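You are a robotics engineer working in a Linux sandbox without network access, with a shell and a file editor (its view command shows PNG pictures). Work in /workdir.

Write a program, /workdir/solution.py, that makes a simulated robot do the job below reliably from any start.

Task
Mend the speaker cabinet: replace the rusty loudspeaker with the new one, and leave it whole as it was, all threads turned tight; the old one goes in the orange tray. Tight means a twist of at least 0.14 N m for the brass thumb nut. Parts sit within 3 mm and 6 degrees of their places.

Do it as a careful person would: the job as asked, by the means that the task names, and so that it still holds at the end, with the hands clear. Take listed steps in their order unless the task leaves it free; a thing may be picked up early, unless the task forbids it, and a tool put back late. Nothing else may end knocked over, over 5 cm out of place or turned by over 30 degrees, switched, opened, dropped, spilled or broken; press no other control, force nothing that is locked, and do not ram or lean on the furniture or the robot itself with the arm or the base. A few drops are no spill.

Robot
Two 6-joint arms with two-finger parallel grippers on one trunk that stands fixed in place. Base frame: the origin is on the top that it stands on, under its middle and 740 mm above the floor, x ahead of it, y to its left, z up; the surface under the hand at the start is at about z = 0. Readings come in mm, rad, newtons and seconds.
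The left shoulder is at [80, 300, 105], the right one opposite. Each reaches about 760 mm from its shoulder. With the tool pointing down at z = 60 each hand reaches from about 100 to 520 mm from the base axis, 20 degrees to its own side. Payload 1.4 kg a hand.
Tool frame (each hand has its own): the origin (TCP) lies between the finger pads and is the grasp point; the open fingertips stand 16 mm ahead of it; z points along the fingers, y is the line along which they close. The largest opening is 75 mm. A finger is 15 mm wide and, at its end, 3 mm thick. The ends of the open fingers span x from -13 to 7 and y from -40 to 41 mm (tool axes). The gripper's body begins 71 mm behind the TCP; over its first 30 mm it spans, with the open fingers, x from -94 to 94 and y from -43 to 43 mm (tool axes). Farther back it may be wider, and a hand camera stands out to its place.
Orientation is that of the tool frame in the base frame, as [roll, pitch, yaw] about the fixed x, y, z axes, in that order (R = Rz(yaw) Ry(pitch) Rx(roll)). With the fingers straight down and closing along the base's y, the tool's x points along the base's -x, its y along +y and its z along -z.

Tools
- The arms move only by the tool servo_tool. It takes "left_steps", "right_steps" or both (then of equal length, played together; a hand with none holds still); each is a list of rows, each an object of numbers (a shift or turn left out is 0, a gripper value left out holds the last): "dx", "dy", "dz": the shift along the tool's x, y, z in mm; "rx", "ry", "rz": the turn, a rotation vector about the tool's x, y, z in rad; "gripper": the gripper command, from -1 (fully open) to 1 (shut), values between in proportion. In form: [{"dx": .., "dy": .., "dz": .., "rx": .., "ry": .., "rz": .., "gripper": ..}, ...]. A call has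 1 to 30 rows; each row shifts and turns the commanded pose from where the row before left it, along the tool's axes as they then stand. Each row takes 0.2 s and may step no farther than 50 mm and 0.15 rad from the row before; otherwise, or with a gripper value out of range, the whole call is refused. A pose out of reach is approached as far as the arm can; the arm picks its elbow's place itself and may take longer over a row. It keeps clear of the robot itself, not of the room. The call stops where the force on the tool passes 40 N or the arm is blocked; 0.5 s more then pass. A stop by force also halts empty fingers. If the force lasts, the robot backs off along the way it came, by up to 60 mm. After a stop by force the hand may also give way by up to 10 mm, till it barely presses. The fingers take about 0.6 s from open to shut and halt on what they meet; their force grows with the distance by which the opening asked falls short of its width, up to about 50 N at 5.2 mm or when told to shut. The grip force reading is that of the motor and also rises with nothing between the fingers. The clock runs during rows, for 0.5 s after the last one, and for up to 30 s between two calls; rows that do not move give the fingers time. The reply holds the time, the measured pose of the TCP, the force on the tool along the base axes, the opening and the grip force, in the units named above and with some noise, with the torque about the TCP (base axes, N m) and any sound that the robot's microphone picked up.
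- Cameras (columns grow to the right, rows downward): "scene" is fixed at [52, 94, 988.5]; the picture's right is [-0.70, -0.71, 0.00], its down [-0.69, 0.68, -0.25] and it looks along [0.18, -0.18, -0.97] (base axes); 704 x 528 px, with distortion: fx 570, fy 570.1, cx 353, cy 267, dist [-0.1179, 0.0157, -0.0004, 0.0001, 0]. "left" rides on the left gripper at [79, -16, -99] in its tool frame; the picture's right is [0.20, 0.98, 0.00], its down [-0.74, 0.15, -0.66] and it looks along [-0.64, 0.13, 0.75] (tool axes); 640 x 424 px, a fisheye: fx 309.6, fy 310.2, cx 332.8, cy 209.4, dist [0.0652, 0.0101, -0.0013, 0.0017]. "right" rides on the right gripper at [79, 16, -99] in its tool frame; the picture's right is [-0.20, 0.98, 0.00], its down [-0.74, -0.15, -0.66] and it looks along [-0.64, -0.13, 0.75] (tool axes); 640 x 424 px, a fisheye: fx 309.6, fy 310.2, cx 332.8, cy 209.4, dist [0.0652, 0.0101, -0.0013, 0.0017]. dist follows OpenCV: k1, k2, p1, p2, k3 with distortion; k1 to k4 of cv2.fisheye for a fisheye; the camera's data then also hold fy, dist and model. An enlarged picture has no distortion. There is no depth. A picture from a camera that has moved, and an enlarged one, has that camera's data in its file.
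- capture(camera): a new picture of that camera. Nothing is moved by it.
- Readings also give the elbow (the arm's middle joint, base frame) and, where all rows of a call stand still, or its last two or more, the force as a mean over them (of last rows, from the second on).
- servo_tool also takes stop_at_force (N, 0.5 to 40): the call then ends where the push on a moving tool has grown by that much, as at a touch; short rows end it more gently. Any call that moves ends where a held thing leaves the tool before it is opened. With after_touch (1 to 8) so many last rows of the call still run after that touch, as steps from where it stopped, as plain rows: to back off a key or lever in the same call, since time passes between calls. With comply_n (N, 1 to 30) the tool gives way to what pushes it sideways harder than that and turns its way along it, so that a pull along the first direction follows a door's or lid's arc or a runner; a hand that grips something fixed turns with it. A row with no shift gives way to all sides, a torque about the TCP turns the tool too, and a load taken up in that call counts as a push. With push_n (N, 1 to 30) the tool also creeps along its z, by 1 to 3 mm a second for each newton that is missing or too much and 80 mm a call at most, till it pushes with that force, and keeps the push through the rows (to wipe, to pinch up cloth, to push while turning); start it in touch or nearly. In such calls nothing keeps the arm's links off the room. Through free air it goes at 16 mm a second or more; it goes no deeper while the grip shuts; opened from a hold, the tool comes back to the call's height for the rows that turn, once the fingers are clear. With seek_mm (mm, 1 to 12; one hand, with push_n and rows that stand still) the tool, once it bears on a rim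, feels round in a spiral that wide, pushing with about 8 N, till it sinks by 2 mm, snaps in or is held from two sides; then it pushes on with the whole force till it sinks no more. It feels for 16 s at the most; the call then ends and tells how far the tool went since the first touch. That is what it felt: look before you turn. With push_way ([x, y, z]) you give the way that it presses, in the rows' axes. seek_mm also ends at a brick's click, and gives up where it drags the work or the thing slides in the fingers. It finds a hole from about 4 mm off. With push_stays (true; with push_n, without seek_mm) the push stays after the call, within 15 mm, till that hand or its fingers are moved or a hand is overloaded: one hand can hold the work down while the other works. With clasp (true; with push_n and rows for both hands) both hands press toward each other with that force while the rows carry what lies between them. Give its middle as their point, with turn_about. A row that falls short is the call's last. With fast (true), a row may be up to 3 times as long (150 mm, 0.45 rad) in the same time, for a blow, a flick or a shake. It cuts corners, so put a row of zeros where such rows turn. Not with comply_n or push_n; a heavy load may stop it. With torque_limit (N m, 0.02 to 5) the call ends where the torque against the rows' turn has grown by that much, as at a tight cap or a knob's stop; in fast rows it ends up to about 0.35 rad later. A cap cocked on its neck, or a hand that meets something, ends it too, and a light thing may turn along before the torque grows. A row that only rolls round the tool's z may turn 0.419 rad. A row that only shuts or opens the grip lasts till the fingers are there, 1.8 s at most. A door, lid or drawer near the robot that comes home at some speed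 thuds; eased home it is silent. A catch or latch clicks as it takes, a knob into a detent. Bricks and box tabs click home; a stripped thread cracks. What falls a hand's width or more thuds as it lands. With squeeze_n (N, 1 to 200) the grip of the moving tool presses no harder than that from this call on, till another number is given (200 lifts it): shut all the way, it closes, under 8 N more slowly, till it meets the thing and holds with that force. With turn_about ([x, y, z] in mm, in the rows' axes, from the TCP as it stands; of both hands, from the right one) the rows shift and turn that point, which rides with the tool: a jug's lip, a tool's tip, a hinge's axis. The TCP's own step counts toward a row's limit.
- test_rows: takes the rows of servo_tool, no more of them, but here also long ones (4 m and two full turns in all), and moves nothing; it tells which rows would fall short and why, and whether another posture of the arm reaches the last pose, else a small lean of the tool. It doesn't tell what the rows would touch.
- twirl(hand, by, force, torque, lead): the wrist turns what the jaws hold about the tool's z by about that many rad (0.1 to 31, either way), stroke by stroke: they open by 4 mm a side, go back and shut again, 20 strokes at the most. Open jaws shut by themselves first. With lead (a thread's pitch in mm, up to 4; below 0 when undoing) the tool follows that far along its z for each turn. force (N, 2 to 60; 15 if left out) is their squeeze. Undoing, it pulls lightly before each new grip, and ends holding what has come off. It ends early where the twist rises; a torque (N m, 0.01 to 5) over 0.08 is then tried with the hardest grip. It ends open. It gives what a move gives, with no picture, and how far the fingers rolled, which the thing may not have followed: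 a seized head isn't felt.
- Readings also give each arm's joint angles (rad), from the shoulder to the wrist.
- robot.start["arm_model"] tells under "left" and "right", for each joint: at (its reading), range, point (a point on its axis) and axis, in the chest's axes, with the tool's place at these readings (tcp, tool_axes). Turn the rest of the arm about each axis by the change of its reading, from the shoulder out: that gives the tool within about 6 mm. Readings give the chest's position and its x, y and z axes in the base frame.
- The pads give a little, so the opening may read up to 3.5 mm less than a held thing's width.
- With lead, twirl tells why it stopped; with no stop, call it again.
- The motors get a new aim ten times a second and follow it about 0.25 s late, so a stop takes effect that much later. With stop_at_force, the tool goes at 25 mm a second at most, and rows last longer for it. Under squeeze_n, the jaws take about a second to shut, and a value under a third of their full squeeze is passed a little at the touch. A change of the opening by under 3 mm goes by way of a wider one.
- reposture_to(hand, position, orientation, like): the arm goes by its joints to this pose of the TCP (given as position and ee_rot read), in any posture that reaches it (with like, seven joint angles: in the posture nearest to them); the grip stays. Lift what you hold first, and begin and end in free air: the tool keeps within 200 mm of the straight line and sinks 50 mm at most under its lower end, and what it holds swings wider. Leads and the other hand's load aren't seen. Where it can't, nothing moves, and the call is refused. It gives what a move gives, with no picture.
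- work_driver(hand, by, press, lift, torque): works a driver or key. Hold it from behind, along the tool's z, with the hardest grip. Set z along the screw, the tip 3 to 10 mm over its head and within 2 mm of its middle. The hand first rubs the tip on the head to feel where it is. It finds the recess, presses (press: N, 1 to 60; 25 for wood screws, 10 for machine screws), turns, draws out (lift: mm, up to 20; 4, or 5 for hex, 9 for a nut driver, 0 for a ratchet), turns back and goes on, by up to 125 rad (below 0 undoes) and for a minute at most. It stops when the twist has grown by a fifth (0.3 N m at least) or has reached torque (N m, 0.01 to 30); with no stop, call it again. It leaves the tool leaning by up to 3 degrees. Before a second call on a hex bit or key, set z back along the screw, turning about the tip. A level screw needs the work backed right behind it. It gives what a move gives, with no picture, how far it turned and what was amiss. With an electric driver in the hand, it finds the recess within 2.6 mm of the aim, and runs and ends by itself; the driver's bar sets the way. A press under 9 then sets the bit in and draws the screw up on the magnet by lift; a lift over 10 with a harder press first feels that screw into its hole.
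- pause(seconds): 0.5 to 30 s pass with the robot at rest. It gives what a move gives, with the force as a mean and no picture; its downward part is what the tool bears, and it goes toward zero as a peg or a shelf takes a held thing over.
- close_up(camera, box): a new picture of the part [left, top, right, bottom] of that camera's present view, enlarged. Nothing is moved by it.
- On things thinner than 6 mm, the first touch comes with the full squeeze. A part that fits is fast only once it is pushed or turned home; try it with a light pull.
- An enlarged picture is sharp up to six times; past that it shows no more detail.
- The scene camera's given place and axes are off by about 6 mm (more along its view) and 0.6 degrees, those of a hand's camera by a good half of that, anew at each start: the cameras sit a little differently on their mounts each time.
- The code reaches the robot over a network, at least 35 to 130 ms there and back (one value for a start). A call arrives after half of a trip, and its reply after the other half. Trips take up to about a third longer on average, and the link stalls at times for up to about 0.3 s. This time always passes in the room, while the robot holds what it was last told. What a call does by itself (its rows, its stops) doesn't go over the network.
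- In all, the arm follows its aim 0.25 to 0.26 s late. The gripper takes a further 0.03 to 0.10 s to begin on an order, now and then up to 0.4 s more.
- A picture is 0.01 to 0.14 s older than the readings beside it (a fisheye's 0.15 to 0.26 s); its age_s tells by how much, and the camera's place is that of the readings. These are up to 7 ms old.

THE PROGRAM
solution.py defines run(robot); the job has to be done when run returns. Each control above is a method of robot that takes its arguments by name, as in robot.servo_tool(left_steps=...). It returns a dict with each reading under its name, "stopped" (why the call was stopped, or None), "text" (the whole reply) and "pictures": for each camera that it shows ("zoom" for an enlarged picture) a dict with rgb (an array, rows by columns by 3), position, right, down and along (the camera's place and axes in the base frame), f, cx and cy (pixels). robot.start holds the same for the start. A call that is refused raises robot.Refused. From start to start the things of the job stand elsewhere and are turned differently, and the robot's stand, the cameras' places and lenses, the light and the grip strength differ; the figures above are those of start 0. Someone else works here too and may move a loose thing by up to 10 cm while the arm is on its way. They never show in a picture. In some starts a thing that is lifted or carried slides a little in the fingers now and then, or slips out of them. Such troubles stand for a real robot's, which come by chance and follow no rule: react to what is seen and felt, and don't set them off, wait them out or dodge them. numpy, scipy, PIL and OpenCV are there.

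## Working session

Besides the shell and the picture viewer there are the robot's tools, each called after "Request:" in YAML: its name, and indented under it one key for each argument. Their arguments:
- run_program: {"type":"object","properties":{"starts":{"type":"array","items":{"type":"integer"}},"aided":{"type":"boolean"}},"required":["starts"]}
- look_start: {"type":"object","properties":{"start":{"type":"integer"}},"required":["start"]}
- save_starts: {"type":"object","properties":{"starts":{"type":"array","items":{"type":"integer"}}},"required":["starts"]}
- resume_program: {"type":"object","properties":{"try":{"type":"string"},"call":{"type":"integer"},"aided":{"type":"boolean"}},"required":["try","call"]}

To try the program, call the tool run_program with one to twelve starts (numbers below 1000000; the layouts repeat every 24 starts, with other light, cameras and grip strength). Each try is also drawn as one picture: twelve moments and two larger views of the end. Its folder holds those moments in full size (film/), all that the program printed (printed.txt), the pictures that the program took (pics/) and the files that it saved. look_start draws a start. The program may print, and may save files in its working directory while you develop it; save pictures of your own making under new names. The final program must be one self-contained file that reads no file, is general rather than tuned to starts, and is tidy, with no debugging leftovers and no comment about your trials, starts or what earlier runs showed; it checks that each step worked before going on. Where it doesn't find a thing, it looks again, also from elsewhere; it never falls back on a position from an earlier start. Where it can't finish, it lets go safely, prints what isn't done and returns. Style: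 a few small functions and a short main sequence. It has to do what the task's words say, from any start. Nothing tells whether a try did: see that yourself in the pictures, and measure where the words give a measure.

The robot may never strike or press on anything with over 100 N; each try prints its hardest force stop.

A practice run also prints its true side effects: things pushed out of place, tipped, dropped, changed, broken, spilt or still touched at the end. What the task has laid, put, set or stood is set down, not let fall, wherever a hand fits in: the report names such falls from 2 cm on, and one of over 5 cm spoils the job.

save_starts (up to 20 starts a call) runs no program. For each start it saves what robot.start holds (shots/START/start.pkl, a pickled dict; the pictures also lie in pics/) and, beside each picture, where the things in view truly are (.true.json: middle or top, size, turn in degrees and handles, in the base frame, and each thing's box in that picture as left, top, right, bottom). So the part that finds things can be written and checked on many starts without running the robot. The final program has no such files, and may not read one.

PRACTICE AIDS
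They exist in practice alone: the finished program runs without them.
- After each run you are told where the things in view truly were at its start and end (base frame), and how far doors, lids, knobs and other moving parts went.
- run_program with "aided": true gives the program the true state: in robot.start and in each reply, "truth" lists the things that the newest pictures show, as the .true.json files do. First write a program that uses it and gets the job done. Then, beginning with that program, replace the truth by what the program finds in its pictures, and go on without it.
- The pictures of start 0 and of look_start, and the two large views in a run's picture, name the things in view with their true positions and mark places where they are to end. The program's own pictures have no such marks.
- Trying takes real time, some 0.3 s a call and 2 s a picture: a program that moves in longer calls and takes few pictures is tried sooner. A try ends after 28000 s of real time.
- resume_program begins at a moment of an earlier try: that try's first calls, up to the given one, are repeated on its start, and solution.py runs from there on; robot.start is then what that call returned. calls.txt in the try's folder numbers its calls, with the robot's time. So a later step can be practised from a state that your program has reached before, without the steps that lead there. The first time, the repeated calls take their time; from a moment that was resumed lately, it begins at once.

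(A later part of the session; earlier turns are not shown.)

Request:
run_program:
  starts: [1,4,7,10,13,16,19,22,26,33]
  aided: true

```text
start 1: the program ran to its end; ended at 1944 s after 1291 calls; force stops 0; side effects: none; picture: runs/029_start1/film.png
truly, at the start (base frame, mm): speaker cabinet middle [323.0, -352.0, 36.0], turned -87.0 degrees; new loudspeaker middle [402.0, -574.0, 19.0], turned 57.0 degrees; clamp bar middle [323.0, -352.0, 53.0], turned -87.0 degrees; brass thumb nut middle [320.0, -292.0, 64.0], turned -87.0 degrees; brass thumb nut middle [326.0, -412.0, 64.0], turned -87.0 degrees; rusty loudspeaker middle [323.0, -352.0, 30.0], turned -87.0 degrees; orange tray top [285.0, -153.0, 4.0], turned -90.0 degrees; valve radio chassis middle [300.0, 270.0, 44.0], turned -90.0 degrees; valve chassis leaflet middle [634.0, 270.0, 133.0], turned -90.0 degrees; purple coil middle [412.0, 50.0, 36.0], turned -80.0 degrees; fuse plug middle [348.0, 50.0, 23.0], turned -90.0 degrees; green coil middle [476.0, 50.0, 36.0], turned -65.0 degrees; dial bulb middle [284.0, 50.0, 27.0], turned -90.0 degrees; coil block middle [350.0, 15.0, 10.0], turned -90.0 degrees; brown fluted knob middle [220.0, 50.0, 30.0], turned -90.0 degrees; black fluted knob middle [412.0, -20.0, 30.0], turned -90.0 degrees
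truly, at the end (base frame, mm): 
Starting over: something is in the way at the thumb nut
Starting over: the hand doesn't get to the thumb nut
Starting over: something is in the way at the thumb nut
Starting over: the thumb nut isn't well between the fingers
Starting over: something is in the way at the thumb nut
Starting over: something is in the way at the thumb nut
Starting over: something is in the way at the thumb nut
Starting over: something is in the way at the thumb nut
Starting over: something is in the way at the thumb nut
Starting over: the hand doesn't get to the thumb nut
Starting over: the hand doesn't get to the thumb nut
Starting over: the hand doesn't get to the thumb nut
Starting over: something is in the way at the thumb nut
Starting over: the thumb nut doesn't come up
Starting over: the thumb nut doesn't come up
Starting over: the thumb nut doesn't come up
Starting over: something is in the way at the thumb nut
Starting over: the thumb nut doesn't come up
Starting over: the hand doesn't get to the thumb nut
Starting over: something is in the way at the thumb nut
Starting over: the thumb nut doesn't come up
Starting over: the clamp bar isn't well between the fingers
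Starting over: something is in the way at the clamp bar
Starting over: the clamp bar doesn't sit in its place
Starting over: the place for the clamp bar is taken
Starting over: the clamp bar doesn't sit in its place
Starting over: the clamp bar doesn't sit in its place

start 4: the program ran to its end; ended at 1578 s after 1036 calls; force stops 0; side effects: none; picture: runs/029_start4/film.png
truly, at the start (base frame, mm): speaker cabinet middle [410.0, -122.0, 36.0], turned -91.0 degrees; new loudspeaker middle [166.0, -204.0, 19.0], turned 3.0 degrees; clamp bar middle [410.0, -122.0, 53.0], turned -91.0 degrees; brass thumb nut middle [411.0, -62.0, 64.0], turned -91.0 degrees; brass thumb nut middle [409.0, -182.0, 64.0], turned -91.0 degrees; rusty loudspeaker middle [410.0, -122.0, 30.0], turned -91.0 degrees; orange tray top [285.0, 97.0, 4.0], turned -90.0 degrees; purple coil middle [412.0, 300.0, 36.0], turned -80.0 degrees; fuse plug middle [348.0, 300.0, 23.0], turned -90.0 degrees; green coil middle [476.0, 300.0, 36.0], turned -65.0 degrees; black fluted knob middle [412.0, 230.0, 30.0], turned -90.0 degrees; voltage plug middle [348.0, 230.0, 23.0], turned -90.0 degrees; yellow coil middle [476.0, 230.0, 36.0], turned -110.0 degrees; coil block middle [350.0, 265.0, 10.0], turned -90.0 degrees; dial bulb middle [284.0, 300.0, 27.0], turned -90.0 degrees; dial bulb middle [284.0, 230.0, 27.0], turned -90.0 degrees
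truly, at the end (base frame, mm): speaker cabinet middle [410.0, -122.0, 36.0], turned -91.0 degrees; new loudspeaker middle [166.0, -204.0, 19.0], turned 3.0 degrees; clamp bar middle [256.0, -164.0, 5.0], turned 118.0 degrees; brass thumb nut middle [286.0, -94.0, 7.0], turned 89.0 degrees; brass thumb nut middle [435.0, -176.0, 20.0], turned 100.0 degrees; rusty loudspeaker middle [410.0, -122.0, 30.0], turned -91.0 degrees; orange tray top [280.0, 109.0, 4.0], turned -81.0 degrees; purple coil middle [412.0, 300.0, 36.0], turned -80.0 degrees; fuse plug middle [348.0, 300.0, 23.0], turned -90.0 degrees; green coil middle [476.0, 300.0, 36.0], turned -65.0 degrees; black fluted knob middle [412.0, 230.0, 30.0], turned -90.0 degrees; voltage plug middle [348.0, 230.0, 23.0], turned -90.0 degrees; yellow coil middle [476.0, 230.0, 36.0], turned -110.0 degrees; coil block middle [350.0, 265.0, 10.0], turned -90.0 degrees; dial bulb middle [284.0, 300.0, 27.0], turned -90.0 degrees; dial bulb middle [284.0, 230.0, 27.0], turned -90.0 degrees
Starting over: the thumb nut doesn't come up
Starting over: the thumb nut isn't where it was
Starting over: the thumb nut isn't where it was
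Starting over: something is in the way at the thumb nut
Starting over: something is in the way at the thumb nut
Starting over: the thumb nut isn't where it was
Starting over: the thumb nut isn't where it was
Starting over: the hand doesn't get to the thumb nut
Starting over: the thumb nut isn't well between the fingers
Starting over: the thumb nut isn't well between the fingers
Starting over: the thumb nut doesn't sit in its place
Starting over: the thumb nut doesn't come up
Starting over: something is in the way at the thumb nut
Starting over: something is in the way at the thumb nut
Starting over: the thumb nut doesn't sit in its place
Starting over: the thumb nut doesn't sit in its place
Starting over: the thumb nut isn't well between the fingers

start 7: the program ran to its end; ended at 1506 s after 962 calls; force stops 0; side effects: none; picture: runs/029_start7/film.png
truly, at the start (base frame, mm): speaker cabinet middle [253.0, -363.0, 36.0], turned -77.0 degrees; new loudspeaker middle [193.0, -569.0, 19.0], turned -61.0 degrees; clamp bar middle [253.0, -363.0, 53.0], turned -77.0 degrees; brass thumb nut middle [239.0, -304.0, 64.0], turned -77.0 degrees; brass thumb nut middle [266.0, -421.0, 64.0], turned -77.0 degrees; rusty loudspeaker middle [253.0, -363.0, 30.0], turned -77.0 degrees; orange tray top [235.0, -153.0, 4.0], turned -90.0 degrees; loudspeaker leaflet middle [539.0, -408.0, 133.0], turned -97.0 degrees; valve radio chassis middle [250.0, 270.0, 44.0], turned -90.0 degrees; valve chassis leaflet middle [584.0, 270.0, 133.0], turned -90.0 degrees; orange tray middle [235.0, -153.0, 13.0], turned -90.0 degrees; green coil middle [426.0, 50.0, 36.0], turned -65.0 degrees; purple coil middle [362.0, 50.0, 36.0], turned -80.0 degrees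; fuse plug middle [298.0, 50.0, 23.0], turned -90.0 degrees; yellow coil middle [426.0, -20.0, 36.0], turned -110.0 degrees; black fluted knob middle [362.0, -20.0, 30.0], turned -90.0 degrees
truly, at the end (base frame, mm): speaker cabinet middle [259.0, -360.0, 36.0], turned -80.0 degrees; new loudspeaker middle [193.0, -569.0, 19.0], turned -61.0 degrees; clamp bar middle [295.0, -345.0, 26.0], turned -90.0 degrees; brass thumb nut middle [375.0, -334.0, 7.0], turned -109.0 degrees; brass thumb nut middle [316.0, -382.0, 18.0], turned 31.0 degrees; rusty loudspeaker middle [258.0, -360.0, 30.0], turned -80.0 degrees; orange tray top [235.0, -153.0, 4.0], turned -90.0 degrees; orange tray middle [235.0, -153.0, 13.0], turned -90.0 degrees; valve radio chassis middle [250.0, 270.0, 44.0], turned -90.0 degrees; valve chassis leaflet middle [584.0, 270.0, 133.0], turned -90.0 degrees; dial bulb middle [234.0, -20.0, 27.0], turned -90.0 degrees; voltage plug middle [298.0, -20.0, 23.0], turned -90.0 degrees; green coil middle [426.0, 50.0, 36.0], turned -65.0 degrees; purple coil middle [362.0, 50.0, 36.0], turned -80.0 degrees; brown fluted knob middle [170.0, -20.0, 30.0], turned -90.0 degrees; black fluted knob middle [362.0, -20.0, 30.0], turned -90.0 degrees
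Starting over: the thumb nut doesn't sit in its place
Starting over: something is in the way at the thumb nut
Starting over: something is in the way at the thumb nut
Starting over: the thumb nut doesn't come up
Starting over: the thumb nut doesn't sit in its place
Starting over: the thumb nut doesn't come up
Starting over: the thumb nut doesn't sit in its place
Starting over: the thumb nut doesn't sit in its place
Starting over: the thumb nut isn't where it was
Starting over: something is in the way at the thumb nut
Starting over: something is in the way at the thumb nut
Starting over: something is in the way at the thumb nut
Starting over: something is in the way at the thumb nut
Starting over: something is in the way at the thumb nut
Starting over: something is in the way at the thumb nut
Starting over: something is in the way at the thumb nut
Starting over: something is in the way at the thumb nut
Starting over: the thumb nut isn't where it was
Starting over: the thumb nut isn't where it was
Starting over: something is in the way at the thumb nut
Starting over: something is in the way at the clamp bar
Starting over: something is in the way at the clamp bar
Starting over: the clamp bar doesn't come up

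start 10: the program ran to its end; ended at 1503 s after 991 calls; force stops 0; side effects: none; picture: runs/029_start10/film.png
truly, at the start (base frame, mm): speaker cabinet middle [320.0, -362.0, 36.0], turned -91.0 degrees; new loudspeaker middle [220.0, -574.0, 19.0], turned 45.0 degrees; clamp bar middle [320.0, -362.0, 53.0], turned -91.0 degrees; brass thumb nut middle [322.0, -302.0, 64.0], turned -91.0 degrees; brass thumb nut middle [319.0, -422.0, 64.0], turned -91.0 degrees; rusty loudspeaker middle [320.0, -362.0, 30.0], turned -91.0 degrees; orange tray top [285.0, -153.0, 4.0], turned -90.0 degrees; valve radio chassis middle [300.0, 270.0, 44.0], turned -90.0 degrees; loudspeaker leaflet middle [575.0, -406.0, 133.0], turned -99.0 degrees; orange tray middle [285.0, -153.0, 13.0], turned -90.0 degrees; valve chassis leaflet middle [634.0, 270.0, 133.0], turned -90.0 degrees; purple coil middle [412.0, 50.0, 36.0], turned -80.0 degrees; fuse plug middle [348.0, 50.0, 23.0], turned -90.0 degrees; green coil middle [476.0, 50.0, 36.0], turned -65.0 degrees; dial bulb middle [284.0, 50.0, 27.0], turned -90.0 degrees; black fluted knob middle [412.0, -20.0, 30.0], turned -90.0 degrees
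truly, at the end (base frame, mm): speaker cabinet middle [321.0, -361.0, 36.0], turned -92.0 degrees; new loudspeaker middle [220.0, -574.0, 19.0], turned 45.0 degrees; clamp bar middle [140.0, -453.0, 5.0], turned -92.0 degrees; brass thumb nut middle [196.0, -410.0, 7.0], turned -153.0 degrees; brass thumb nut middle [373.0, -330.0, 21.0], turned 99.0 degrees; rusty loudspeaker middle [321.0, -361.0, 30.0], turned -92.0 degrees; orange tray top [285.0, -153.0, 4.0], turned -90.0 degrees; valve radio chassis middle [300.0, 270.0, 44.0], turned -90.0 degrees; valve chassis leaflet middle [634.0, 270.0, 133.0], turned -90.0 degrees; purple coil middle [412.0, 50.0, 36.0], turned -80.0 degrees; fuse plug middle [348.0, 50.0, 23.0], turned -90.0 degrees; green coil middle [476.0, 50.0, 36.0], turned -65.0 degrees; dial bulb middle [284.0, 50.0, 27.0], turned -90.0 degrees; coil block middle [350.0, 15.0, 10.0], turned -90.0 degrees; brown fluted knob middle [220.0, 50.0, 30.0], turned -90.0 degrees; black fluted knob middle [412.0, -20.0, 30.0], turned -90.0 degrees
Starting over: something is in the way at the thumb nut
Starting over: the thumb nut doesn't sit in its place
Starting over: something is in the way at the thumb nut
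Starting over: the thumb nut doesn't sit in its place
Starting over: something is in the way at the thumb nut
Starting over: the hand doesn't get to the thumb nut
Starting over: the hand doesn't get to the thumb nut
Starting over: the thumb nut doesn't come up
Starting over: the hand doesn't get to the thumb nut
Starting over: the thumb nut doesn't sit in its place
Starting over: the thumb nut doesn't sit in its place
Starting over: something is in the way at the clamp bar
Starting over: something is in the way at the clamp bar

start 13: the program ran to its end; ended at 1596 s after 1057 calls; force stops 0; side effects: none; picture: runs/029_start13/film.png
truly, at the start (base frame, mm): speaker cabinet middle [310.0, -299.0, 36.0], turned -93.0 degrees; new loudspeaker middle [284.0, -514.0, 19.0], turned 166.0 degrees; clamp bar middle [310.0, -299.0, 53.0], turned -93.0 degrees; brass thumb nut middle [313.0, -239.0, 64.0], turned -93.0 degrees; brass thumb nut middle [307.0, -359.0, 64.0], turned -93.0 degrees; rusty loudspeaker middle [310.0, -299.0, 30.0], turned -93.0 degrees; orange tray top [285.0, -103.0, 4.0], turned -90.0 degrees; valve radio chassis middle [300.0, 320.0, 44.0], turned -90.0 degrees; loudspeaker leaflet middle [582.0, -300.0, 133.0], turned -98.0 degrees; purple coil middle [412.0, 100.0, 36.0], turned -80.0 degrees; fuse plug middle [348.0, 100.0, 23.0], turned -90.0 degrees; green coil middle [476.0, 100.0, 36.0], turned -65.0 degrees; valve chassis leaflet middle [634.0, 320.0, 133.0], turned -90.0 degrees; dial bulb middle [284.0, 100.0, 27.0], turned -90.0 degrees; orange tray middle [285.0, -103.0, 13.0], turned -90.0 degrees; coil block middle [350.0, 65.0, 10.0], turned -90.0 degrees
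truly, at the end (base frame, mm): speaker cabinet middle [311.0, -298.0, 36.0], turned -97.0 degrees; new loudspeaker middle [282.0, -512.0, 19.0], turned 166.0 degrees; clamp bar middle [171.0, -431.0, 5.0], turned -98.0 degrees; brass thumb nut middle [315.0, -372.0, 18.0], turned 141.0 degrees; brass thumb nut middle [362.0, -348.0, 21.0], turned 129.0 degrees; rusty loudspeaker middle [311.0, -298.0, 30.0], turned -98.0 degrees; orange tray top [285.0, -103.0, 4.0], turned -90.0 degrees; valve radio chassis middle [300.0, 320.0, 44.0], turned -90.0 degrees; purple coil middle [412.0, 100.0, 36.0], turned -80.0 degrees; fuse plug middle [348.0, 100.0, 23.0], turned -90.0 degrees; green coil middle [476.0, 100.0, 36.0], turned -65.0 degrees; valve chassis leaflet middle [634.0, 320.0, 133.0], turned -90.0 degrees; dial bulb middle [284.0, 100.0, 27.0], turned -90.0 degrees; coil block middle [350.0, 65.0, 10.0], turned -90.0 degrees; brown fluted knob middle [220.0, 100.0, 30.0], turned -90.0 degrees; black fluted knob middle [412.0, 30.0, 30.0], turned -90.0 degrees
Starting over: the thumb nut isn't where it was
Starting over: something is in the way at the thumb nut
Starting over: the thumb nut doesn't come up
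Starting over: something is in the way at the thumb nut
Starting over: something is in the way at the thumb nut
Starting over: something is in the way at the thumb nut
Starting over: the thumb nut doesn't sit in its place
Starting over: the thumb nut doesn't come up
Starting over: the hand doesn't get to the thumb nut
Starting over: the hand doesn't get to the thumb nut
Starting over: the thumb nut doesn't sit in its place
Starting over: the thumb nut doesn't sit in its place
Starting over: the thumb nut doesn't sit in its place
Starting over: something is in the way at the thumb nut
Starting over: something is in the way at the thumb nut
Starting over: the clamp bar has moved
Starting over: something is in the way at the clamp bar

start 16: the program ran to its end; ended at 1597 s after 1155 calls; force stops 0; side effects: none; picture: runs/029_start16/film.png
truly, at the start (base frame, mm): speaker cabinet middle [211.0, -116.0, 36.0], turned -76.0 degrees; new loudspeaker middle [364.0, -330.0, 19.0], turned -82.0 degrees; clamp bar middle [211.0, -116.0, 53.0], turned -76.0 degrees; brass thumb nut middle [196.0, -57.0, 64.0], turned -76.0 degrees; brass thumb nut middle [225.0, -174.0, 64.0], turned -76.0 degrees; rusty loudspeaker middle [211.0, -116.0, 30.0], turned -76.0 degrees; orange tray top [285.0, 97.0, 4.0], turned -90.0 degrees; purple coil middle [412.0, 300.0, 36.0], turned -80.0 degrees; fuse plug middle [348.0, 300.0, 23.0], turned -90.0 degrees; green coil middle [476.0, 300.0, 36.0], turned -65.0 degrees; black fluted knob middle [412.0, 230.0, 30.0], turned -90.0 degrees; voltage plug middle [348.0, 230.0, 23.0], turned -90.0 degrees; yellow coil middle [476.0, 230.0, 36.0], turned -110.0 degrees; coil block middle [350.0, 265.0, 10.0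], turned -90.0 degrees; dial bulb middle [284.0, 300.0, 27.0], turned -90.0 degrees; dial bulb middle [284.0, 230.0, 27.0], turned -90.0 degrees
truly, at the end (base frame, mm): speaker cabinet middle [212.0, -116.0, 36.0], turned -76.0 degrees; new loudspeaker middle [364.0, -330.0, 19.0], turned -82.0 degrees; clamp bar middle [338.0, -100.0, 5.0], turned -76.0 degrees; brass thumb nut middle [208.0, -32.0, 18.0], turned -123.0 degrees; brass thumb nut middle [207.0, -34.0, 31.0], turned 171.0 degrees; rusty loudspeaker middle [213.0, -116.0, 30.0], turned -76.0 degrees; orange tray top [285.0, 97.0, 4.0], turned -90.0 degrees; purple coil middle [412.0, 300.0, 36.0], turned -80.0 degrees; fuse plug middle [348.0, 300.0, 23.0], turned -90.0 degrees; green coil middle [476.0, 300.0, 36.0], turned -65.0 degrees; black fluted knob middle [412.0, 230.0, 30.0], turned -90.0 degrees; voltage plug middle [348.0, 230.0, 23.0], turned -90.0 degrees; coil block middle [350.0, 265.0, 10.0], turned -90.0 degrees; yellow coil middle [476.0, 230.0, 36.0], turned -110.0 degrees; dial bulb middle [284.0, 300.0, 27.0], turned -90.0 degrees; dial bulb middle [284.0, 230.0, 27.0], turned -90.0 degrees
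Starting over: the thumb nut doesn't come up
Starting over: the thumb nut doesn't sit in its place
Starting over: the thumb nut doesn't sit in its place
Starting over: the thumb nut doesn't sit in its place
Starting over: the thumb nut doesn't come up
Starting over: something is in the way at the thumb nut
Starting over: something is in the way at the thumb nut
Starting over: something is in the way at the thumb nut
Starting over: something is in the way at the thumb nut
Starting over: the thumb nut isn't where it was
Starting over: something is in the way at the thumb nut
Starting over: the thumb nut doesn't come up
Starting over: the thumb nut isn't where it was
Starting over: the thumb nut isn't where it was
Starting over: something is in the way at the thumb nut
Starting over: the thumb nut isn't where it was
Starting over: the arm was stopped on its way
Starting over: the arm was stopped on its way
Starting over: the arm was stopped on its way
Starting over: the thumb nut isn't well between the fingers
Starting over: the thumb nut isn't well between the fingers
Starting over: the arm was stopped on its way
Starting over: the clamp bar doesn't sit in its place
Starting over: the clamp bar doesn't sit in its place

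start 19: the program ran to its end; ended at 4320 s after 2026 calls; force stops 1, the hardest at 40 N; side effects: none; picture: runs/029_start19/film.png
truly, at the start (base frame, mm): speaker cabinet middle [273.0, -292.0, 36.0], turned -93.0 degrees; new loudspeaker middle [152.0, -484.0, 19.0], turned -124.0 degrees; clamp bar middle [273.0, -292.0, 53.0], turned -93.0 degrees; brass thumb nut middle [276.0, -232.0, 64.0], turned -93.0 degrees; brass thumb nut middle [269.0, -352.0, 64.0], turned -93.0 degrees; rusty loudspeaker middle [273.0, -292.0, 30.0], turned -93.0 degrees; orange tray top [285.0, -103.0, 4.0], turned -90.0 degrees; valve radio chassis middle [300.0, 320.0, 44.0], turned -90.0 degrees; loudspeaker leaflet middle [534.0, -340.0, 133.0], turned -78.0 degrees; purple coil middle [412.0, 100.0, 36.0], turned -80.0 degrees; fuse plug middle [348.0, 100.0, 23.0], turned -90.0 degrees; green coil middle [476.0, 100.0, 36.0], turned -65.0 degrees; valve chassis leaflet middle [634.0, 320.0, 133.0], turned -90.0 degrees; dial bulb middle [284.0, 100.0, 27.0], turned -90.0 degrees; orange tray middle [285.0, -103.0, 13.0], turned -90.0 degrees; coil block middle [350.0, 65.0, 10.0], turned -90.0 degrees
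truly, at the end (base frame, mm): speaker cabinet middle [289.0, -289.0, 36.0], turned -103.0 degrees; new loudspeaker middle [153.0, -487.0, 19.0], turned -124.0 degrees; clamp bar middle [372.0, -290.0, 10.0], turned 76.0 degrees; brass thumb nut middle [329.0, -271.0, 23.0], turned 140.0 degrees; rusty loudspeaker middle [288.0, -289.0, 30.0], turned -103.0 degrees; orange tray top [285.0, -103.0, 4.0], turned -90.0 degrees; valve radio chassis middle [300.0, 320.0, 44.0], turned -90.0 degrees; orange tray middle [285.0, -103.0, 13.0], turned -90.0 degrees; purple coil middle [412.0, 100.0, 36.0], turned -80.0 degrees; fuse plug middle [348.0, 100.0, 23.0], turned -90.0 degrees; green coil middle [476.0, 100.0, 36.0], turned -65.0 degrees; valve chassis leaflet middle [634.0, 320.0, 133.0], turned -90.0 degrees; dial bulb middle [284.0, 100.0, 27.0], turned -90.0 degrees; coil block middle [350.0, 65.0, 10.0], turned -90.0 degrees; brown fluted knob middle [220.0, 100.0, 30.0], turned -90.0 degrees; black fluted knob middle [412.0, 30.0, 30.0], turned -90.0 degrees
Starting over: something is in the way at the thumb nut
Starting over: something is in the way at the thumb nut
Starting over: something is in the way at the thumb nut
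Starting over: something is in the way at the thumb nut
Starting over: something is in the way at the thumb nut
Starting over: something is in the way at the thumb nut
Starting over: something is in the way at the thumb nut
Starting over: something is in the way at the thumb nut
Starting over: something is in the way at the thumb nut
Starting over: the thumb nut doesn't come up
Starting over: the thumb nut doesn't sit in its place
Starting over: the thumb nut doesn't come up
Starting over: the thumb nut isn't well between the fingers
Starting over: the thumb nut doesn't come up
Starting over: the thumb nut doesn't sit in its place
Starting over: the hand doesn't get to the thumb nut
Starting over: the thumb nut doesn't sit in its place
Starting over: the thumb nut doesn't sit in its place
Starting over: something is in the way at the thumb nut
Starting over: the hand doesn't get to the thumb nut
Starting over: the thumb nut isn't well between the fingers
Starting over: something is in the way at the thumb nut
Starting over: the thumb nut isn't well between the fingers
Starting over: the thumb nut isn't well between the fingers
Starting over: the hand doesn't get to the thumb nut
Starting over: the thumb nut isn't well between the fingers
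Starting over: the hand doesn't get to the thumb nut
Starting over: the thumb nut doesn't sit in its place
Starting over: the thumb nut isn't well between the fingers
Starting over: the thumb nut isn't well between the fingers
Starting over: something is in the way at the clamp bar
Starting over: something is in the way at the clamp bar
Starting over: something is in the way at the clamp bar
Starting over: something is in the way at the clamp bar
Starting over: the clamp bar isn't well between the fingers
Starting over: something is in the way at the clamp bar
Starting over: something is in the way at the clamp bar
Starting over: something is in the way at the clamp bar
Starting over: something is in the way at the clamp bar
Starting over: something is in the way at the clamp bar
Starting over: something is in the way at the clamp bar
Starting over: something is in the way at the clamp bar

start 22: the program ran to its end; ended at 1610 s after 1043 calls; force stops 0; side effects: none; picture: runs/029_start22/film.png
truly, at the start (base frame, mm): speaker cabinet middle [265.0, -356.0, 36.0], turned -103.0 degrees; new loudspeaker middle [176.0, -551.0, 19.0], turned -16.0 degrees; clamp bar middle [265.0, -356.0, 53.0], turned -103.0 degrees; brass thumb nut middle [278.0, -297.0, 64.0], turned -103.0 degrees; brass thumb nut middle [251.0, -414.0, 64.0], turned -103.0 degrees; rusty loudspeaker middle [265.0, -356.0, 30.0], turned -103.0 degrees; orange tray top [285.0, -103.0, 4.0], turned -90.0 degrees; valve radio chassis middle [300.0, 320.0, 44.0], turned -90.0 degrees; loudspeaker leaflet middle [532.0, -248.0, 133.0], turned -97.0 degrees; purple coil middle [412.0, 100.0, 36.0], turned -80.0 degrees; fuse plug middle [348.0, 100.0, 23.0], turned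 -90.0 degrees; green coil middle [476.0, 100.0, 36.0], turned -65.0 degrees; valve chassis leaflet middle [634.0, 320.0, 133.0], turned -90.0 degrees; dial bulb middle [284.0, 100.0, 27.0], turned -90.0 degrees; orange tray middle [285.0, -103.0, 13.0], turned -90.0 degrees; coil block middle [350.0, 65.0, 10.0], turned -90.0 degrees
truly, at the end (base frame, mm): speaker cabinet middle [264.0, -355.0, 36.0], turned -103.0 degrees; new loudspeaker middle [176.0, -551.0, 19.0], turned -16.0 degrees; clamp bar middle [90.0, -509.0, 5.0], turned 77.0 degrees; brass thumb nut middle [352.0, -218.0, 7.0], turned -33.0 degrees; brass thumb nut middle [258.0, -442.0, 18.0], turned -9.0 degrees; rusty loudspeaker middle [264.0, -355.0, 30.0], turned -103.0 degrees; orange tray top [284.0, -103.0, 4.0], turned -90.0 degrees; valve radio chassis middle [300.0, 320.0, 44.0], turned -90.0 degrees; purple coil middle [412.0, 100.0, 36.0], turned -80.0 degrees; fuse plug middle [348.0, 100.0, 23.0], turned -90.0 degrees; green coil middle [476.0, 100.0, 36.0], turned -65.0 degrees; valve chassis leaflet middle [634.0, 320.0, 133.0], turned -90.0 degrees; dial bulb middle [284.0, 100.0, 27.0], turned -90.0 degrees; coil block middle [350.0, 65.0, 10.0], turned -90.0 degrees; brown fluted knob middle [220.0, 100.0, 30.0], turned -90.0 degrees; black fluted knob middle [412.0, 30.0, 30.0], turned -90.0 degrees
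Starting over: the thumb nut doesn't sit in its place
Starting over: the thumb nut isn't well between the fingers
Starting over: the thumb nut isn't well between the fingers
Starting over: something is in the way at the thumb nut
Starting over: the thumb nut doesn't come up
Starting over: the thumb nut doesn't sit in its place
Starting over: the thumb nut doesn't sit in its place
Starting over: the thumb nut doesn't sit in its place
Starting over: something is in the way at the thumb nut
Starting over: the hand doesn't get to the thumb nut
Starting over: something is in the way at the thumb nut
Starting over: something is in the way at the thumb nut
Starting over: the thumb nut slipped out of the fingers
Starting over: the thumb nut doesn't sit in its place
Starting over: something is in the way at the clamp bar
Starting over: the clamp bar has moved

start 26: the program ran to its end; ended at 2226 s after 1168 calls; force stops 0; side effects: none; picture: runs/029_start26/film.png
truly, at the start (base frame, mm): speaker cabinet middle [234.0, -351.0, 36.0], turned -97.0 degrees; new loudspeaker middle [207.0, -583.0, 19.0], turned -92.0 degrees; clamp bar middle [234.0, -351.0, 53.0], turned -97.0 degrees; brass thumb nut middle [241.0, -292.0, 64.0], turned -97.0 degrees; brass thumb nut middle [227.0, -411.0, 64.0], turned -97.0 degrees; rusty loudspeaker middle [234.0, -351.0, 30.0], turned -97.0 degrees; orange tray top [235.0, -153.0, 4.0], turned -90.0 degrees; loudspeaker leaflet middle [535.0, -303.0, 133.0], turned -89.0 degrees; valve radio chassis middle [250.0, 270.0, 44.0], turned -90.0 degrees; valve chassis leaflet middle [584.0, 270.0, 133.0], turned -90.0 degrees; orange tray middle [235.0, -153.0, 13.0], turned -90.0 degrees; green coil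 middle [426.0, 50.0, 36.0], turned -65.0 degrees; purple coil middle [362.0, 50.0, 36.0], turned -80.0 degrees; fuse plug middle [298.0, 50.0, 23.0], turned -90.0 degrees; yellow coil middle [426.0, -20.0, 36.0], turned -110.0 degrees; black fluted knob middle [362.0, -20.0, 30.0], turned -90.0 degrees
truly, at the end (base frame, mm): speaker cabinet middle [235.0, -349.0, 36.0], turned -97.0 degrees; new loudspeaker middle [207.0, -583.0, 19.0], turned -92.0 degrees; clamp bar middle [101.0, -336.0, 5.0], turned 77.0 degrees; brass thumb nut middle [359.0, -350.0, 7.0], turned 158.0 degrees; brass thumb nut middle [261.0, -295.0, 18.0], turned -27.0 degrees; rusty loudspeaker middle [235.0, -349.0, 30.0], turned -97.0 degrees; orange tray top [235.0, -153.0, 4.0], turned -90.0 degrees; orange tray middle [235.0, -153.0, 13.0], turned -90.0 degrees; valve radio chassis middle [250.0, 270.0, 44.0], turned -90.0 degrees; valve chassis leaflet middle [584.0, 270.0, 133.0], turned -90.0 degrees; dial bulb middle [234.0, -20.0, 27.0], turned -90.0 degrees; green coil middle [426.0, 50.0, 36.0], turned -65.0 degrees; purple coil middle [362.0, 50.0, 36.0], turned -80.0 degrees; voltage plug middle [298.0, -20.0, 23.0], turned -90.0 degrees; brown fluted knob middle [170.0, -20.0, 30.0], turned -90.0 degrees; black fluted knob middle [362.0, -20.0, 30.0], turned -90.0 degrees
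Starting over: something is in the way at the thumb nut
Starting over: something is in the way at the thumb nut
Starting over: something is in the way at the thumb nut
Starting over: something is in the way at the thumb nut
Starting over: the thumb nut slipped out of the fingers
Starting over: something is in the way at the thumb nut
Starting over: something is in the way at the thumb nut
Starting over: the hand doesn't get to the clamp bar
Starting over: something is in the way at the clamp bar
Starting over: the clamp bar isn't well between the fingers
Starting over: something is in the way at the clamp bar
Starting over: the clamp bar isn't well between the fingers
Starting over: the hand doesn't get to the clamp bar
Starting over: the hand doesn't get to the clamp bar
Starting over: the hand doesn't get to the clamp bar
Starting over: the hand doesn't get to the clamp bar
Starting over: the arm was stopped on its way
Starting over: the clamp bar isn't where it was
Starting over: the clamp bar isn't where it was

start 33: the program ran to its end; ended at 506 s after 403 calls; force stops 0; side effects: ls nut is still touched; picture: runs/029_start33/film.png
truly, at the start (base frame, mm): speaker cabinet middle [306.0, -363.0, 36.0], turned -81.0 degrees; new loudspeaker middle [330.0, -579.0, 19.0], turned -165.0 degrees; clamp bar middle [306.0, -363.0, 53.0], turned -81.0 degrees; brass thumb nut middle [297.0, -304.0, 64.0], turned -81.0 degrees; brass thumb nut middle [315.0, -422.0, 64.0], turned -81.0 degrees; rusty loudspeaker middle [306.0, -363.0, 30.0], turned -81.0 degrees; orange tray top [285.0, -153.0, 4.0], turned -90.0 degrees; valve radio chassis middle [300.0, 270.0, 44.0], turned -90.0 degrees; valve chassis leaflet middle [634.0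, 270.0, 133.0], turned -90.0 degrees; purple coil middle [412.0, 50.0, 36.0], turned -80.0 degrees; fuse plug middle [348.0, 50.0, 23.0], turned -90.0 degrees; green coil middle [476.0, 50.0, 36.0], turned -65.0 degrees; dial bulb middle [284.0, 50.0, 27.0], turned -90.0 degrees; coil block middle [350.0, 15.0, 10.0], turned -90.0 degrees; brown fluted knob middle [220.0, 50.0, 30.0], turned -90.0 degrees; black fluted knob middle [412.0, -20.0, 30.0], turned -90.0 degrees
truly, at the end (base frame, mm): speaker cabinet middle [308.0, -362.0, 36.0], turned -82.0 degrees; new loudspeaker middle [330.0, -579.0, 19.0], turned -165.0 degrees; clamp bar middle [308.0, -362.0, 53.0], turned -82.0 degrees; brass thumb nut middle [196.0, -424.0, 139.0], turned -128.0 degrees; brass thumb nut middle [316.0, -421.0, 64.0], turned -82.0 degrees; rusty loudspeaker middle [308.0, -362.0, 30.0], turned -82.0 degrees; orange tray top [285.0, -153.0, 4.0], turned -90.0 degrees; valve radio chassis middle [300.0, 270.0, 44.0], turned -90.0 degrees; valve chassis leaflet middle [634.0, 270.0, 133.0], turned -90.0 degrees; purple coil middle [412.0, 50.0, 36.0], turned -80.0 degrees; fuse plug middle [348.0, 50.0, 23.0], turned -90.0 degrees; green coil middle [476.0, 50.0, 36.0], turned -65.0 degrees; dial bulb middle [284.0, 50.0, 27.0], turned -90.0 degrees; coil block middle [350.0, 15.0, 10.0], turned -90.0 degrees; orange tray middle [285.0, -153.0, 13.0], turned -90.0 degrees; brown fluted knob middle [220.0, 50.0, 30.0], turned -90.0 degrees
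Starting over: something is in the way at the thumb nut
Starting over: something is in the way at the thumb nut
Starting over: something is in the way at the thumb nut
Starting over: the thumb nut doesn't go into its place
```

```bash
cd /workdir; grep "RESULT\|FELL\|Error" runs/029_*/trace.txt | sed 's/runs.029_start//; s/.trace.txt//' | cut -c1-190
```

```text
1: 244.7  183   FELL thumb nut [([382.0, -395.0, 22.0], [50.0, 54.0, 22.0], 90), ([326.0, -411.0, 64.0], [65.0, -2.0, 64.0], 0)]
1: 489.2  337  RESULT fail thumb nut there is no room to take the thumb nut [([385.0, -404.0, 22.0], [58.0, 56.0, 24.0], 90), ([326.0, -411.0, 64.0], [63.0, -4.0, 65.0], 0)]
1: 687.9  476   FELL thumb nut [([384.0, -403.0, 22.0], [57.0, 56.0, 22.0], 90), ([388.0, -420.0, 39.0], [74.0, 59.0, 39.0], 20)]
1: 807.1  565  RESULT ok thumb nut 124 [([378.0, -399.0, 22.0], [53.0, 49.0, 22.0], 90), ([201.0, -404.0, 7.0], [54.0, -128.0, 7.0], 0)]
1: 840.6  587   FELL thumb nut [([378.0, -399.0, 22.0], [53.0, 49.0, 22.0], 90), ([484.0, -442.0, 7.0], [99.0, 154.0, 6.0], 180)]
1:1416.1  978  RESULT fail thumb nut it failed again and again [([378.0, -399.0, 22.0], [54.0, 49.0, 21.0], 90), ([482.0, -440.0, 7.0], [97.0, 152.0, 5.0], 178)]
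1:1463.3 1003   FELL clamp bar [([324.0, -351.0, 54.0], [4.0, -3.0, 54.0], 0)]
1:1838.6 1220  RESULT ok clamp bar 392 [([324.0, -351.0, 54.0], [4.0, -3.0, 54.0], 0)]
1:1867.5 1244   FELL clamp bar [([324.0, -351.0, 54.0], [4.0, -3.0, 54.0], 0)]
1:1944.1 1291  RESULT ok clamp bar 83 [([324.0, -351.0, 54.0], [3.0, -4.0, 54.0], 0)]
10: 241.8  177   FELL thumb nut [([346.0, -283.0, 22.0], [-79.0, 22.0, 22.0], 90), ([319.0, -421.0, 64.0], [60.0, -1.0, 64.0], 0)]
10: 358.8  250  RESULT ok thumb nut 121 [([198.0, -406.0, 7.0], [48.0, -124.0, 8.0], 0), ([319.0, -421.0, 64.0], [59.0, -3.0, 65.0], 0)]
10: 399.3  270   FELL thumb nut [([263.0, -360.0, 26.0], [-0.0, -61.0, 26.0], 68), ([319.0, -421.0, 64.0], [59.0, -3.0, 65.0], 0)]
10: 406.0  281  RESULT fail thumb nut there is no room to take the thumb nut [([263.0, -360.0, 26.0], [0.0, -59.0, 26.0], 68), ([319.0, -421.0, 64.0], [60.0, -2.0, 64.0], 0)]
10: 615.0  432   FELL thumb nut [([263.0, -361.0, 26.0], [-0.0, -59.0, 25.0], 68), ([373.0, -330.0, 21.0], [-34.0, 50.0, 21.0], 162)]
10:1130.5  751  RESULT ok thumb nut 520 [([196.0, -410.0, 7.0], [52.0, -126.0, 7.0], 0), ([373.0, -330.0, 21.0], [-32.0, 49.0, 20.0], 162)]
10:1170.8  775   FELL thumb nut [([314.0, -364.0, 65.0], [3.0, -8.0, 64.0], 0), ([373.0, -330.0, 21.0], [-32.0, 49.0, 20.0], 162)]
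10:1221.5  815  RESULT ok thumb nut 58 [([196.0, -410.0, 7.0], [52.0, -124.0, 6.0], 0), ([373.0, -330.0, 21.0], [-33.0, 50.0, 20.0], 162)]
10:1250.5  837   FELL clamp bar [([271.0, -396.0, 31.0], [35.0, -50.0, 30.0], 17)]
10:1395.1  929  RESULT ok clamp bar 150 [([139.0, -453.0, 5.0], [95.0, -181.0, 4.0], 0)]
10:1425.1  949   FELL clamp bar [([280.0, -314.0, 30.0], [-48.0, -44.0, 30.0], 173)]
10:1503.0  991  RESULT ok clamp bar 87 [([140.0, -453.0, 5.0], [97.0, -180.0, 5.0], 180)]
13: 230.9  175   FELL thumb nut [([279.0, -361.0, 18.0], [63.0, -28.0, 18.0], 0), ([307.0, -359.0, 64.0], [60.0, -0.0, 64.0], 0)]
13: 302.9  232  RESULT ok thumb nut 77 [([361.0, -459.0, 7.0], [156.0, 57.0, 6.0], 0), ([307.0, -359.0, 64.0], [59.0, -2.0, 63.0], 0)]
13: 329.8  254   FELL thumb nut [([296.0, -381.0, 18.0], [81.0, -12.0, 17.0], 180), ([307.0, -359.0, 64.0], [59.0, -2.0, 63.0], 0)]
13: 937.4  629  RESULT fail thumb nut it failed again and again [([357.0, -459.0, 7.0], [153.0, 64.0, 7.0], 0), ([303.0, -357.0, 64.0], [58.0, -1.0, 64.0], 0)]
13:1125.6  770   FELL thumb nut [([357.0, -459.0, 7.0], [152.0, 66.0, 7.0], 0), ([362.0, -348.0, 21.0], [41.0, 57.0, 21.0], 51)]
13:1186.4  815  RESULT ok thumb nut 65 [([222.0, -440.0, 7.0], [150.0, -72.0, 8.0], 0), ([362.0, -348.0, 21.0], [42.0, 56.0, 21.0], 51)]
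13:1216.0  847   FELL thumb nut [([315.0, -372.0, 18.0], [71.0, 12.0, 19.0], 180), ([362.0, -348.0, 21.0], [42.0, 56.0, 21.0], 51)]
13:1284.4  888  RESULT fail thumb nut there is no room to take the thumb nut [([315.0, -372.0, 18.0], [71.0, 13.0, 18.0], 180), ([362.0, -348.0, 21.0], [41.0, 57.0, 21.0], 50)]
13:1319.8  910   FELL clamp bar [([180.0, -325.0, 5.0], [42.0, -127.0, 6.0], 0)]
13:1376.5  950  RESULT ok clamp bar 62 [([171.0, -432.0, 5.0], [149.0, -122.0, 5.0], 0)]
13:1404.0  970   FELL clamp bar [([369.0, -255.0, 37.0], [-50.0, 53.0, 37.0], 180)]
13:1596.1 1057  RESULT ok clamp bar 199 [([171.0, -431.0, 5.0], [149.0, -124.0, 5.0], 180)]
16: 224.9  180   FELL thumb nut [([236.0, -43.0, 18.0], [-65.0, 43.0, 17.0], 180), ([225.0, -173.0, 64.0], [58.0, 0.0, 63.0], 0)]
16: 482.7  365  RESULT ok thumb nut 261 [([333.0, -86.0, 7.0], [0.0, 127.0, 7.0], 0), ([225.0, -173.0, 64.0], [58.0, 1.0, 64.0], 0)]
16: 513.3  383   FELL thumb nut [([218.0, -31.0, 18.0], [-81.0, 29.0, 18.0], 0), ([225.0, -173.0, 64.0], [58.0, 1.0, 64.0], 0)]
16: 743.2  563  RESULT fail thumb nut it failed again and again [([208.0, -31.0, 18.0], [-84.0, 18.0, 18.0], 0), ([225.0, -173.0, 64.0], [58.0, -1.0, 64.0], 0)]
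16: 920.9  701   FELL thumb nut [([208.0, -32.0, 18.0], [-84.0, 20.0, 18.0], 0), ([211.0, -107.0, 65.0], [-11.0, 3.0, 65.0], 0)]
16: 970.7  750  RESULT ok thumb nut 54 [([208.0, -32.0, 18.0], [-83.0, 20.0, 18.0], 0), ([331.0, -97.0, 7.0], [12.0, 122.0, 7.0], 0)]
16: 995.5  774   FELL thumb nut [([208.0, -32.0, 18.0], [-83.0, 20.0, 18.0], 0), ([207.0, -34.0, 31.0], [-82.0, 19.0, 31.0], 0)]
16:1291.8  924  RESULT fail thumb nut there is no room to take the thumb nut [([208.0, -32.0, 18.0], [-84.0, 21.0, 19.0], 0), ([207.0, -34.0, 31.0], [-82.0, 19.0, 32.0], 0)]
16:1328.8  946   FELL clamp bar [([201.0, -181.0, 36.0], [58.0, -26.0, 35.0], 87)]
16:1515.6 1089  RESULT ok clamp bar 191 [([339.0, -106.0, 5.0], [21.0, 126.0, 5.0], 180)]
16:1544.8 1113   FELL clamp bar [([264.0, -68.0, 36.0], [-36.0, 64.0, 36.0], 176)]
16:1596.8 1155  RESULT ok clamp bar 57 [([338.0, -100.0, 5.0], [16.0, 127.0, 5.0], 180)]
19: 248.8  181   FELL thumb nut [([221.0, -324.0, 22.0], [36.0, -51.0, 22.0], 90), ([270.0, -351.0, 64.0], [60.0, -0.0, 64.0], 0)]
19: 753.5  477  RESULT ok thumb nut 509 [([267.0, -441.0, 7.0], [150.0, 14.0, 7.0], 0), ([262.0, -349.0, 64.0], [59.0, -1.0, 64.0], 0)]
19: 782.1  499   FELL thumb nut [([252.0, -363.0, 24.0], [74.0, -9.0, 24.0], 127), ([262.0, -349.0, 64.0], [59.0, -1.0, 64.0], 0)]
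19:1248.8  785  RESULT ok thumb nut 471 [([385.0, -320.0, 7.0], [11.0, 122.0, 7.0], 0), ([257.0, -351.0, 64.0], [59.0, -1.0, 64.0], 0)]
19:1455.8  934   FELL thumb nut [([385.0, -320.0, 7.0], [13.0, 121.0, 7.0], 0), ([210.0, -293.0, 24.0], [5.0, -56.0, 24.0], 39)]
19:2077.0 1310  RESULT ok thumb nut 626 [([385.0, -320.0, 7.0], [9.0, 99.0, 6.0], 0), ([391.0, -388.0, 7.0], [74.0, 120.0, 6.0], 0)]
19:2110.9 1330   FELL thumb nut [([385.0, -320.0, 7.0], [9.0, 99.0, 6.0], 0), ([329.0, -271.0, 23.0], [-26.0, 34.0, 23.0], 26)]
19:2263.3 1413  RESULT fail thumb nut there is no room to take the thumb nut [([385.0, -320.0, 7.0], [9.0, 100.0, 7.0], 0), ([329.0, -271.0, 23.0], [-26.0, 35.0, 23.0], 26)]
19:2302.2 1437   FELL clamp bar [([393.0, -329.0, 18.0], [15.0, 109.0, 17.0], 0)]
19:2387.2 1478  RESULT ok clamp bar 90 [([301.0, -451.0, 5.0], [155.0, 47.0, 5.0], 0)]
19:2415.9 1500   FELL clamp bar [([372.0, -290.0, 10.0], [-18.0, 80.0, 10.0], 90)]
19:4314.9 2024  RESULT fail clamp bar it failed again and again [([372.0, -290.0, 10.0], [-17.0, 80.0, 10.0], 90)]
22: 241.8  175   FELL thumb nut [([328.0, -318.0, 22.0], [-52.0, 53.0, 22.0], 90), ([251.0, -413.0, 64.0], [57.0, -3.0, 64.0], 0)]
22: 313.0  229  RESULT ok thumb nut 75 [([355.0, -218.0, 7.0], [-156.0, 56.0, 7.0], 0), ([251.0, -413.0, 64.0], [57.0, -3.0, 64.0], 0)]
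22: 347.1  251   FELL thumb nut [([326.0, -317.0, 18.0], [-53.0, 49.0, 18.0], 180), ([251.0, -413.0, 64.0], [57.0, -3.0, 64.0], 0)]
22: 774.0  525  RESULT ok thumb nut 432 [([352.0, -218.0, 7.0], [-154.0, 54.0, 6.0], 0)]
22: 968.9  661   FELL thumb nut [([352.0, -218.0, 7.0], [-156.0, 55.0, 6.0], 0), ([294.0, -420.0, 22.0], [53.0, 42.0, 21.0], 90)]
22:1271.0  847  RESULT ok thumb nut 307 [([352.0, -218.0, 7.0], [-156.0, 56.0, 9.0], 0), ([272.0, -520.0, 7.0], [156.0, 42.0, 7.0], 0)]
22:1307.7  871   FELL thumb nut [([352.0, -218.0, 7.0], [-156.0, 56.0, 9.0], 0), ([258.0, -442.0, 18.0], [83.0, 11.0, 18.0], 0)]
22:1314.9  882  RESULT fail thumb nut there is no room to take the thumb nut [([352.0, -218.0, 7.0], [-156.0, 55.0, 7.0], 0), ([258.0, -442.0, 18.0], [83.0, 11.0, 18.0], 0)]
22:1360.3  908   FELL clamp bar [([291.0, -421.0, 46.0], [56.0, 38.0, 46.0], 9)]
22:1470.9  961  RESULT ok clamp bar 118 [([89.0, -508.0, 5.0], [184.0, -140.0, 4.0], 0)]
22:1497.4  981   FELL clamp bar [([140.0, -441.0, 5.0], [107.0, -105.0, 5.0], 0)]
22:1610.0 1043  RESULT ok clamp bar 118 [([90.0, -509.0, 5.0], [184.0, -139.0, 4.0], 0)]
26: 250.4  184   FELL thumb nut [([241.0, -327.0, 65.0], [-23.0, 5.0, 65.0], 0), ([227.0, -408.0, 64.0], [59.0, 1.0, 64.0], 0)]
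26: 300.1  223  RESULT ok thumb nut 54 [([374.0, -355.0, 7.0], [-10.0, 140.0, 7.0], 0), ([227.0, -408.0, 64.0], [60.0, -0.0, 64.0], 0)]
26: 327.5  245   FELL thumb nut [([192.0, -300.0, 18.0], [-43.0, -48.0, 18.0], 0), ([227.0, -408.0, 64.0], [60.0, -0.0, 64.0], 0)]
26: 463.3  346  RESULT ok thumb nut 142 [([358.0, -351.0, 7.0], [-14.0, 122.0, 7.0], 0), ([227.0, -408.0, 64.0], [59.0, -0.0, 64.0], 0)]
26: 646.8  477   FELL thumb nut [([358.0, -351.0, 7.0], [-14.0, 123.0, 7.0], 0), ([299.0, -283.0, 20.0], [-74.0, 56.0, 19.0], 31)]
26: 858.0  592  RESULT ok thumb nut 216 [([359.0, -350.0, 7.0], [-15.0, 123.0, 7.0], 0), ([353.0, -413.0, 7.0], [48.0, 125.0, 7.0], 0)]
26: 885.2  610   FELL thumb nut [([359.0, -350.0, 7.0], [-15.0, 123.0, 7.0], 0), ([261.0, -295.0, 18.0], [-57.0, 19.0, 18.0], 7)]
26:1002.5  664  RESULT fail thumb nut a pose is out of reach [([359.0, -350.0, 7.0], [-13.0, 125.0, 8.0], 0), ([261.0, -295.0, 18.0], [-56.0, 21.0, 18.0], 7)]
26:1035.0  686   FELL clamp bar [([298.0, -325.0, 36.0], [-32.0, 60.0, 36.0], 6)]
26:1090.5  724  RESULT ok clamp bar 62 [([354.0, -460.0, 5.0], [96.0, 131.0, 4.0], 0)]
26:1125.2  752   FELL clamp bar [([101.0, -336.0, 5.0], [4.0, -136.0, 6.0], 180)]
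26:2218.3 1166  RESULT fail clamp bar it failed again and again [([101.0, -336.0, 5.0], [4.0, -135.0, 6.0], 180)]
33: 233.2  183   FELL thumb nut [([364.0, -378.0, 18.0], [35.0, 46.0, 18.0], 8), ([316.0, -421.0, 64.0], [71.0, -7.0, 64.0], 0)]
33: 382.4  293  RESULT ok thumb nut 153 [([187.0, -425.0, 7.0], [58.0, -138.0, 7.0], 0), ([316.0, -421.0, 64.0], [71.0, -9.0, 64.0], 0)]
33: 409.4  311   FELL thumb nut [([353.0, -327.0, 20.0], [-16.0, 40.0, 19.0], 46), ([316.0, -421.0, 64.0], [71.0, -9.0, 64.0], 0)]
4: 264.6  194   FELL thumb nut [([370.0, -67.0, 18.0], [-53.0, -41.0, 17.0], 0), ([409.0, -181.0, 64.0], [60.0, -0.0, 63.0], 0)]
4: 480.6  346  RESULT ok thumb nut 222 [([288.0, -127.0, 7.0], [9.0, -124.0, 6.0], 0)]
4: 512.3  364   FELL thumb nut [([454.0, -42.0, 18.0], [-78.0, 41.0, 16.0], 180), ([409.0, -181.0, 64.0], [61.0, -2.0, 62.0], 0)]
4:1088.9  698  RESULT ok thumb nut 584 [([286.0, -94.0, 7.0], [-24.0, -125.0, 6.0], 0), ([409.0, -181.0, 64.0], [61.0, -1.0, 63.0], 0)]
4:1283.1  839   FELL thumb nut [([286.0, -94.0, 7.0], [-26.0, -124.0, 7.0], 0), ([435.0, -176.0, 20.0], [54.0, 26.0, 20.0], 42)]
4:1365.8  890  RESULT fail thumb nut there is no room to take the thumb nut [([286.0, -94.0, 7.0], [-27.0, -125.0, 8.0], 0)]
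4:1408.2  918   FELL clamp bar [([361.0, -47.0, 33.0], [-73.0, -51.0, 32.0], 14)]
4:1463.0  957  RESULT ok clamp bar 62 [([255.0, -161.0, 5.0], [42.0, -155.0, 4.0], 0)]
4:1493.0  979   FELL clamp bar [([444.0, -167.0, 36.0], [46.0, 34.0, 35.0], 131)]
4:1577.6 1036  RESULT ok clamp bar 90 [([256.0, -164.0, 5.0], [48.0, -155.0, 6.0], 180)]
7: 236.7  184   FELL thumb nut [([248.0, -318.0, 65.0], [-42.0, -0.0, 64.0], 0), ([267.0, -418.0, 64.0], [60.0, -1.0, 63.0], 0)]
7: 290.0  227  RESULT ok thumb nut 58 [([382.0, -333.0, 7.0], [-1.0, 129.0, 6.0], 0), ([267.0, -418.0, 64.0], [60.0, 0.0, 64.0], 0)]
7: 315.4  249   FELL thumb nut [([313.0, -392.0, 18.0], [43.0, 50.0, 18.0], 180), ([267.0, -418.0, 64.0], [60.0, 0.0, 64.0], 0)]
7: 808.5  558  RESULT ok thumb nut 498 [([375.0, -334.0, 7.0], [-3.0, 121.0, 6.0], 0), ([267.0, -418.0, 64.0], [59.0, -0.0, 64.0], 0)]
7: 994.0  691   FELL thumb nut [([375.0, -334.0, 7.0], [-3.0, 122.0, 7.0], 0), ([314.0, -379.0, 18.0], [30.0, 54.0, 18.0], 0)]
7:1211.0  827  RESULT fail thumb nut it failed again and again [([375.0, -334.0, 7.0], [-4.0, 121.0, 7.0], 0), ([314.0, -379.0, 18.0], [29.0, 53.0, 18.0], 0)]
7:1237.2  849   FELL clamp bar [([302.0, -349.0, 26.0], [-1.0, 47.0, 26.0], 10)]
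7:1485.4  960  RESULT fail clamp bar there is no room to take the clamp bar [([295.0, -345.0, 26.0], [-10.0, 38.0, 25.0], 35)]
```

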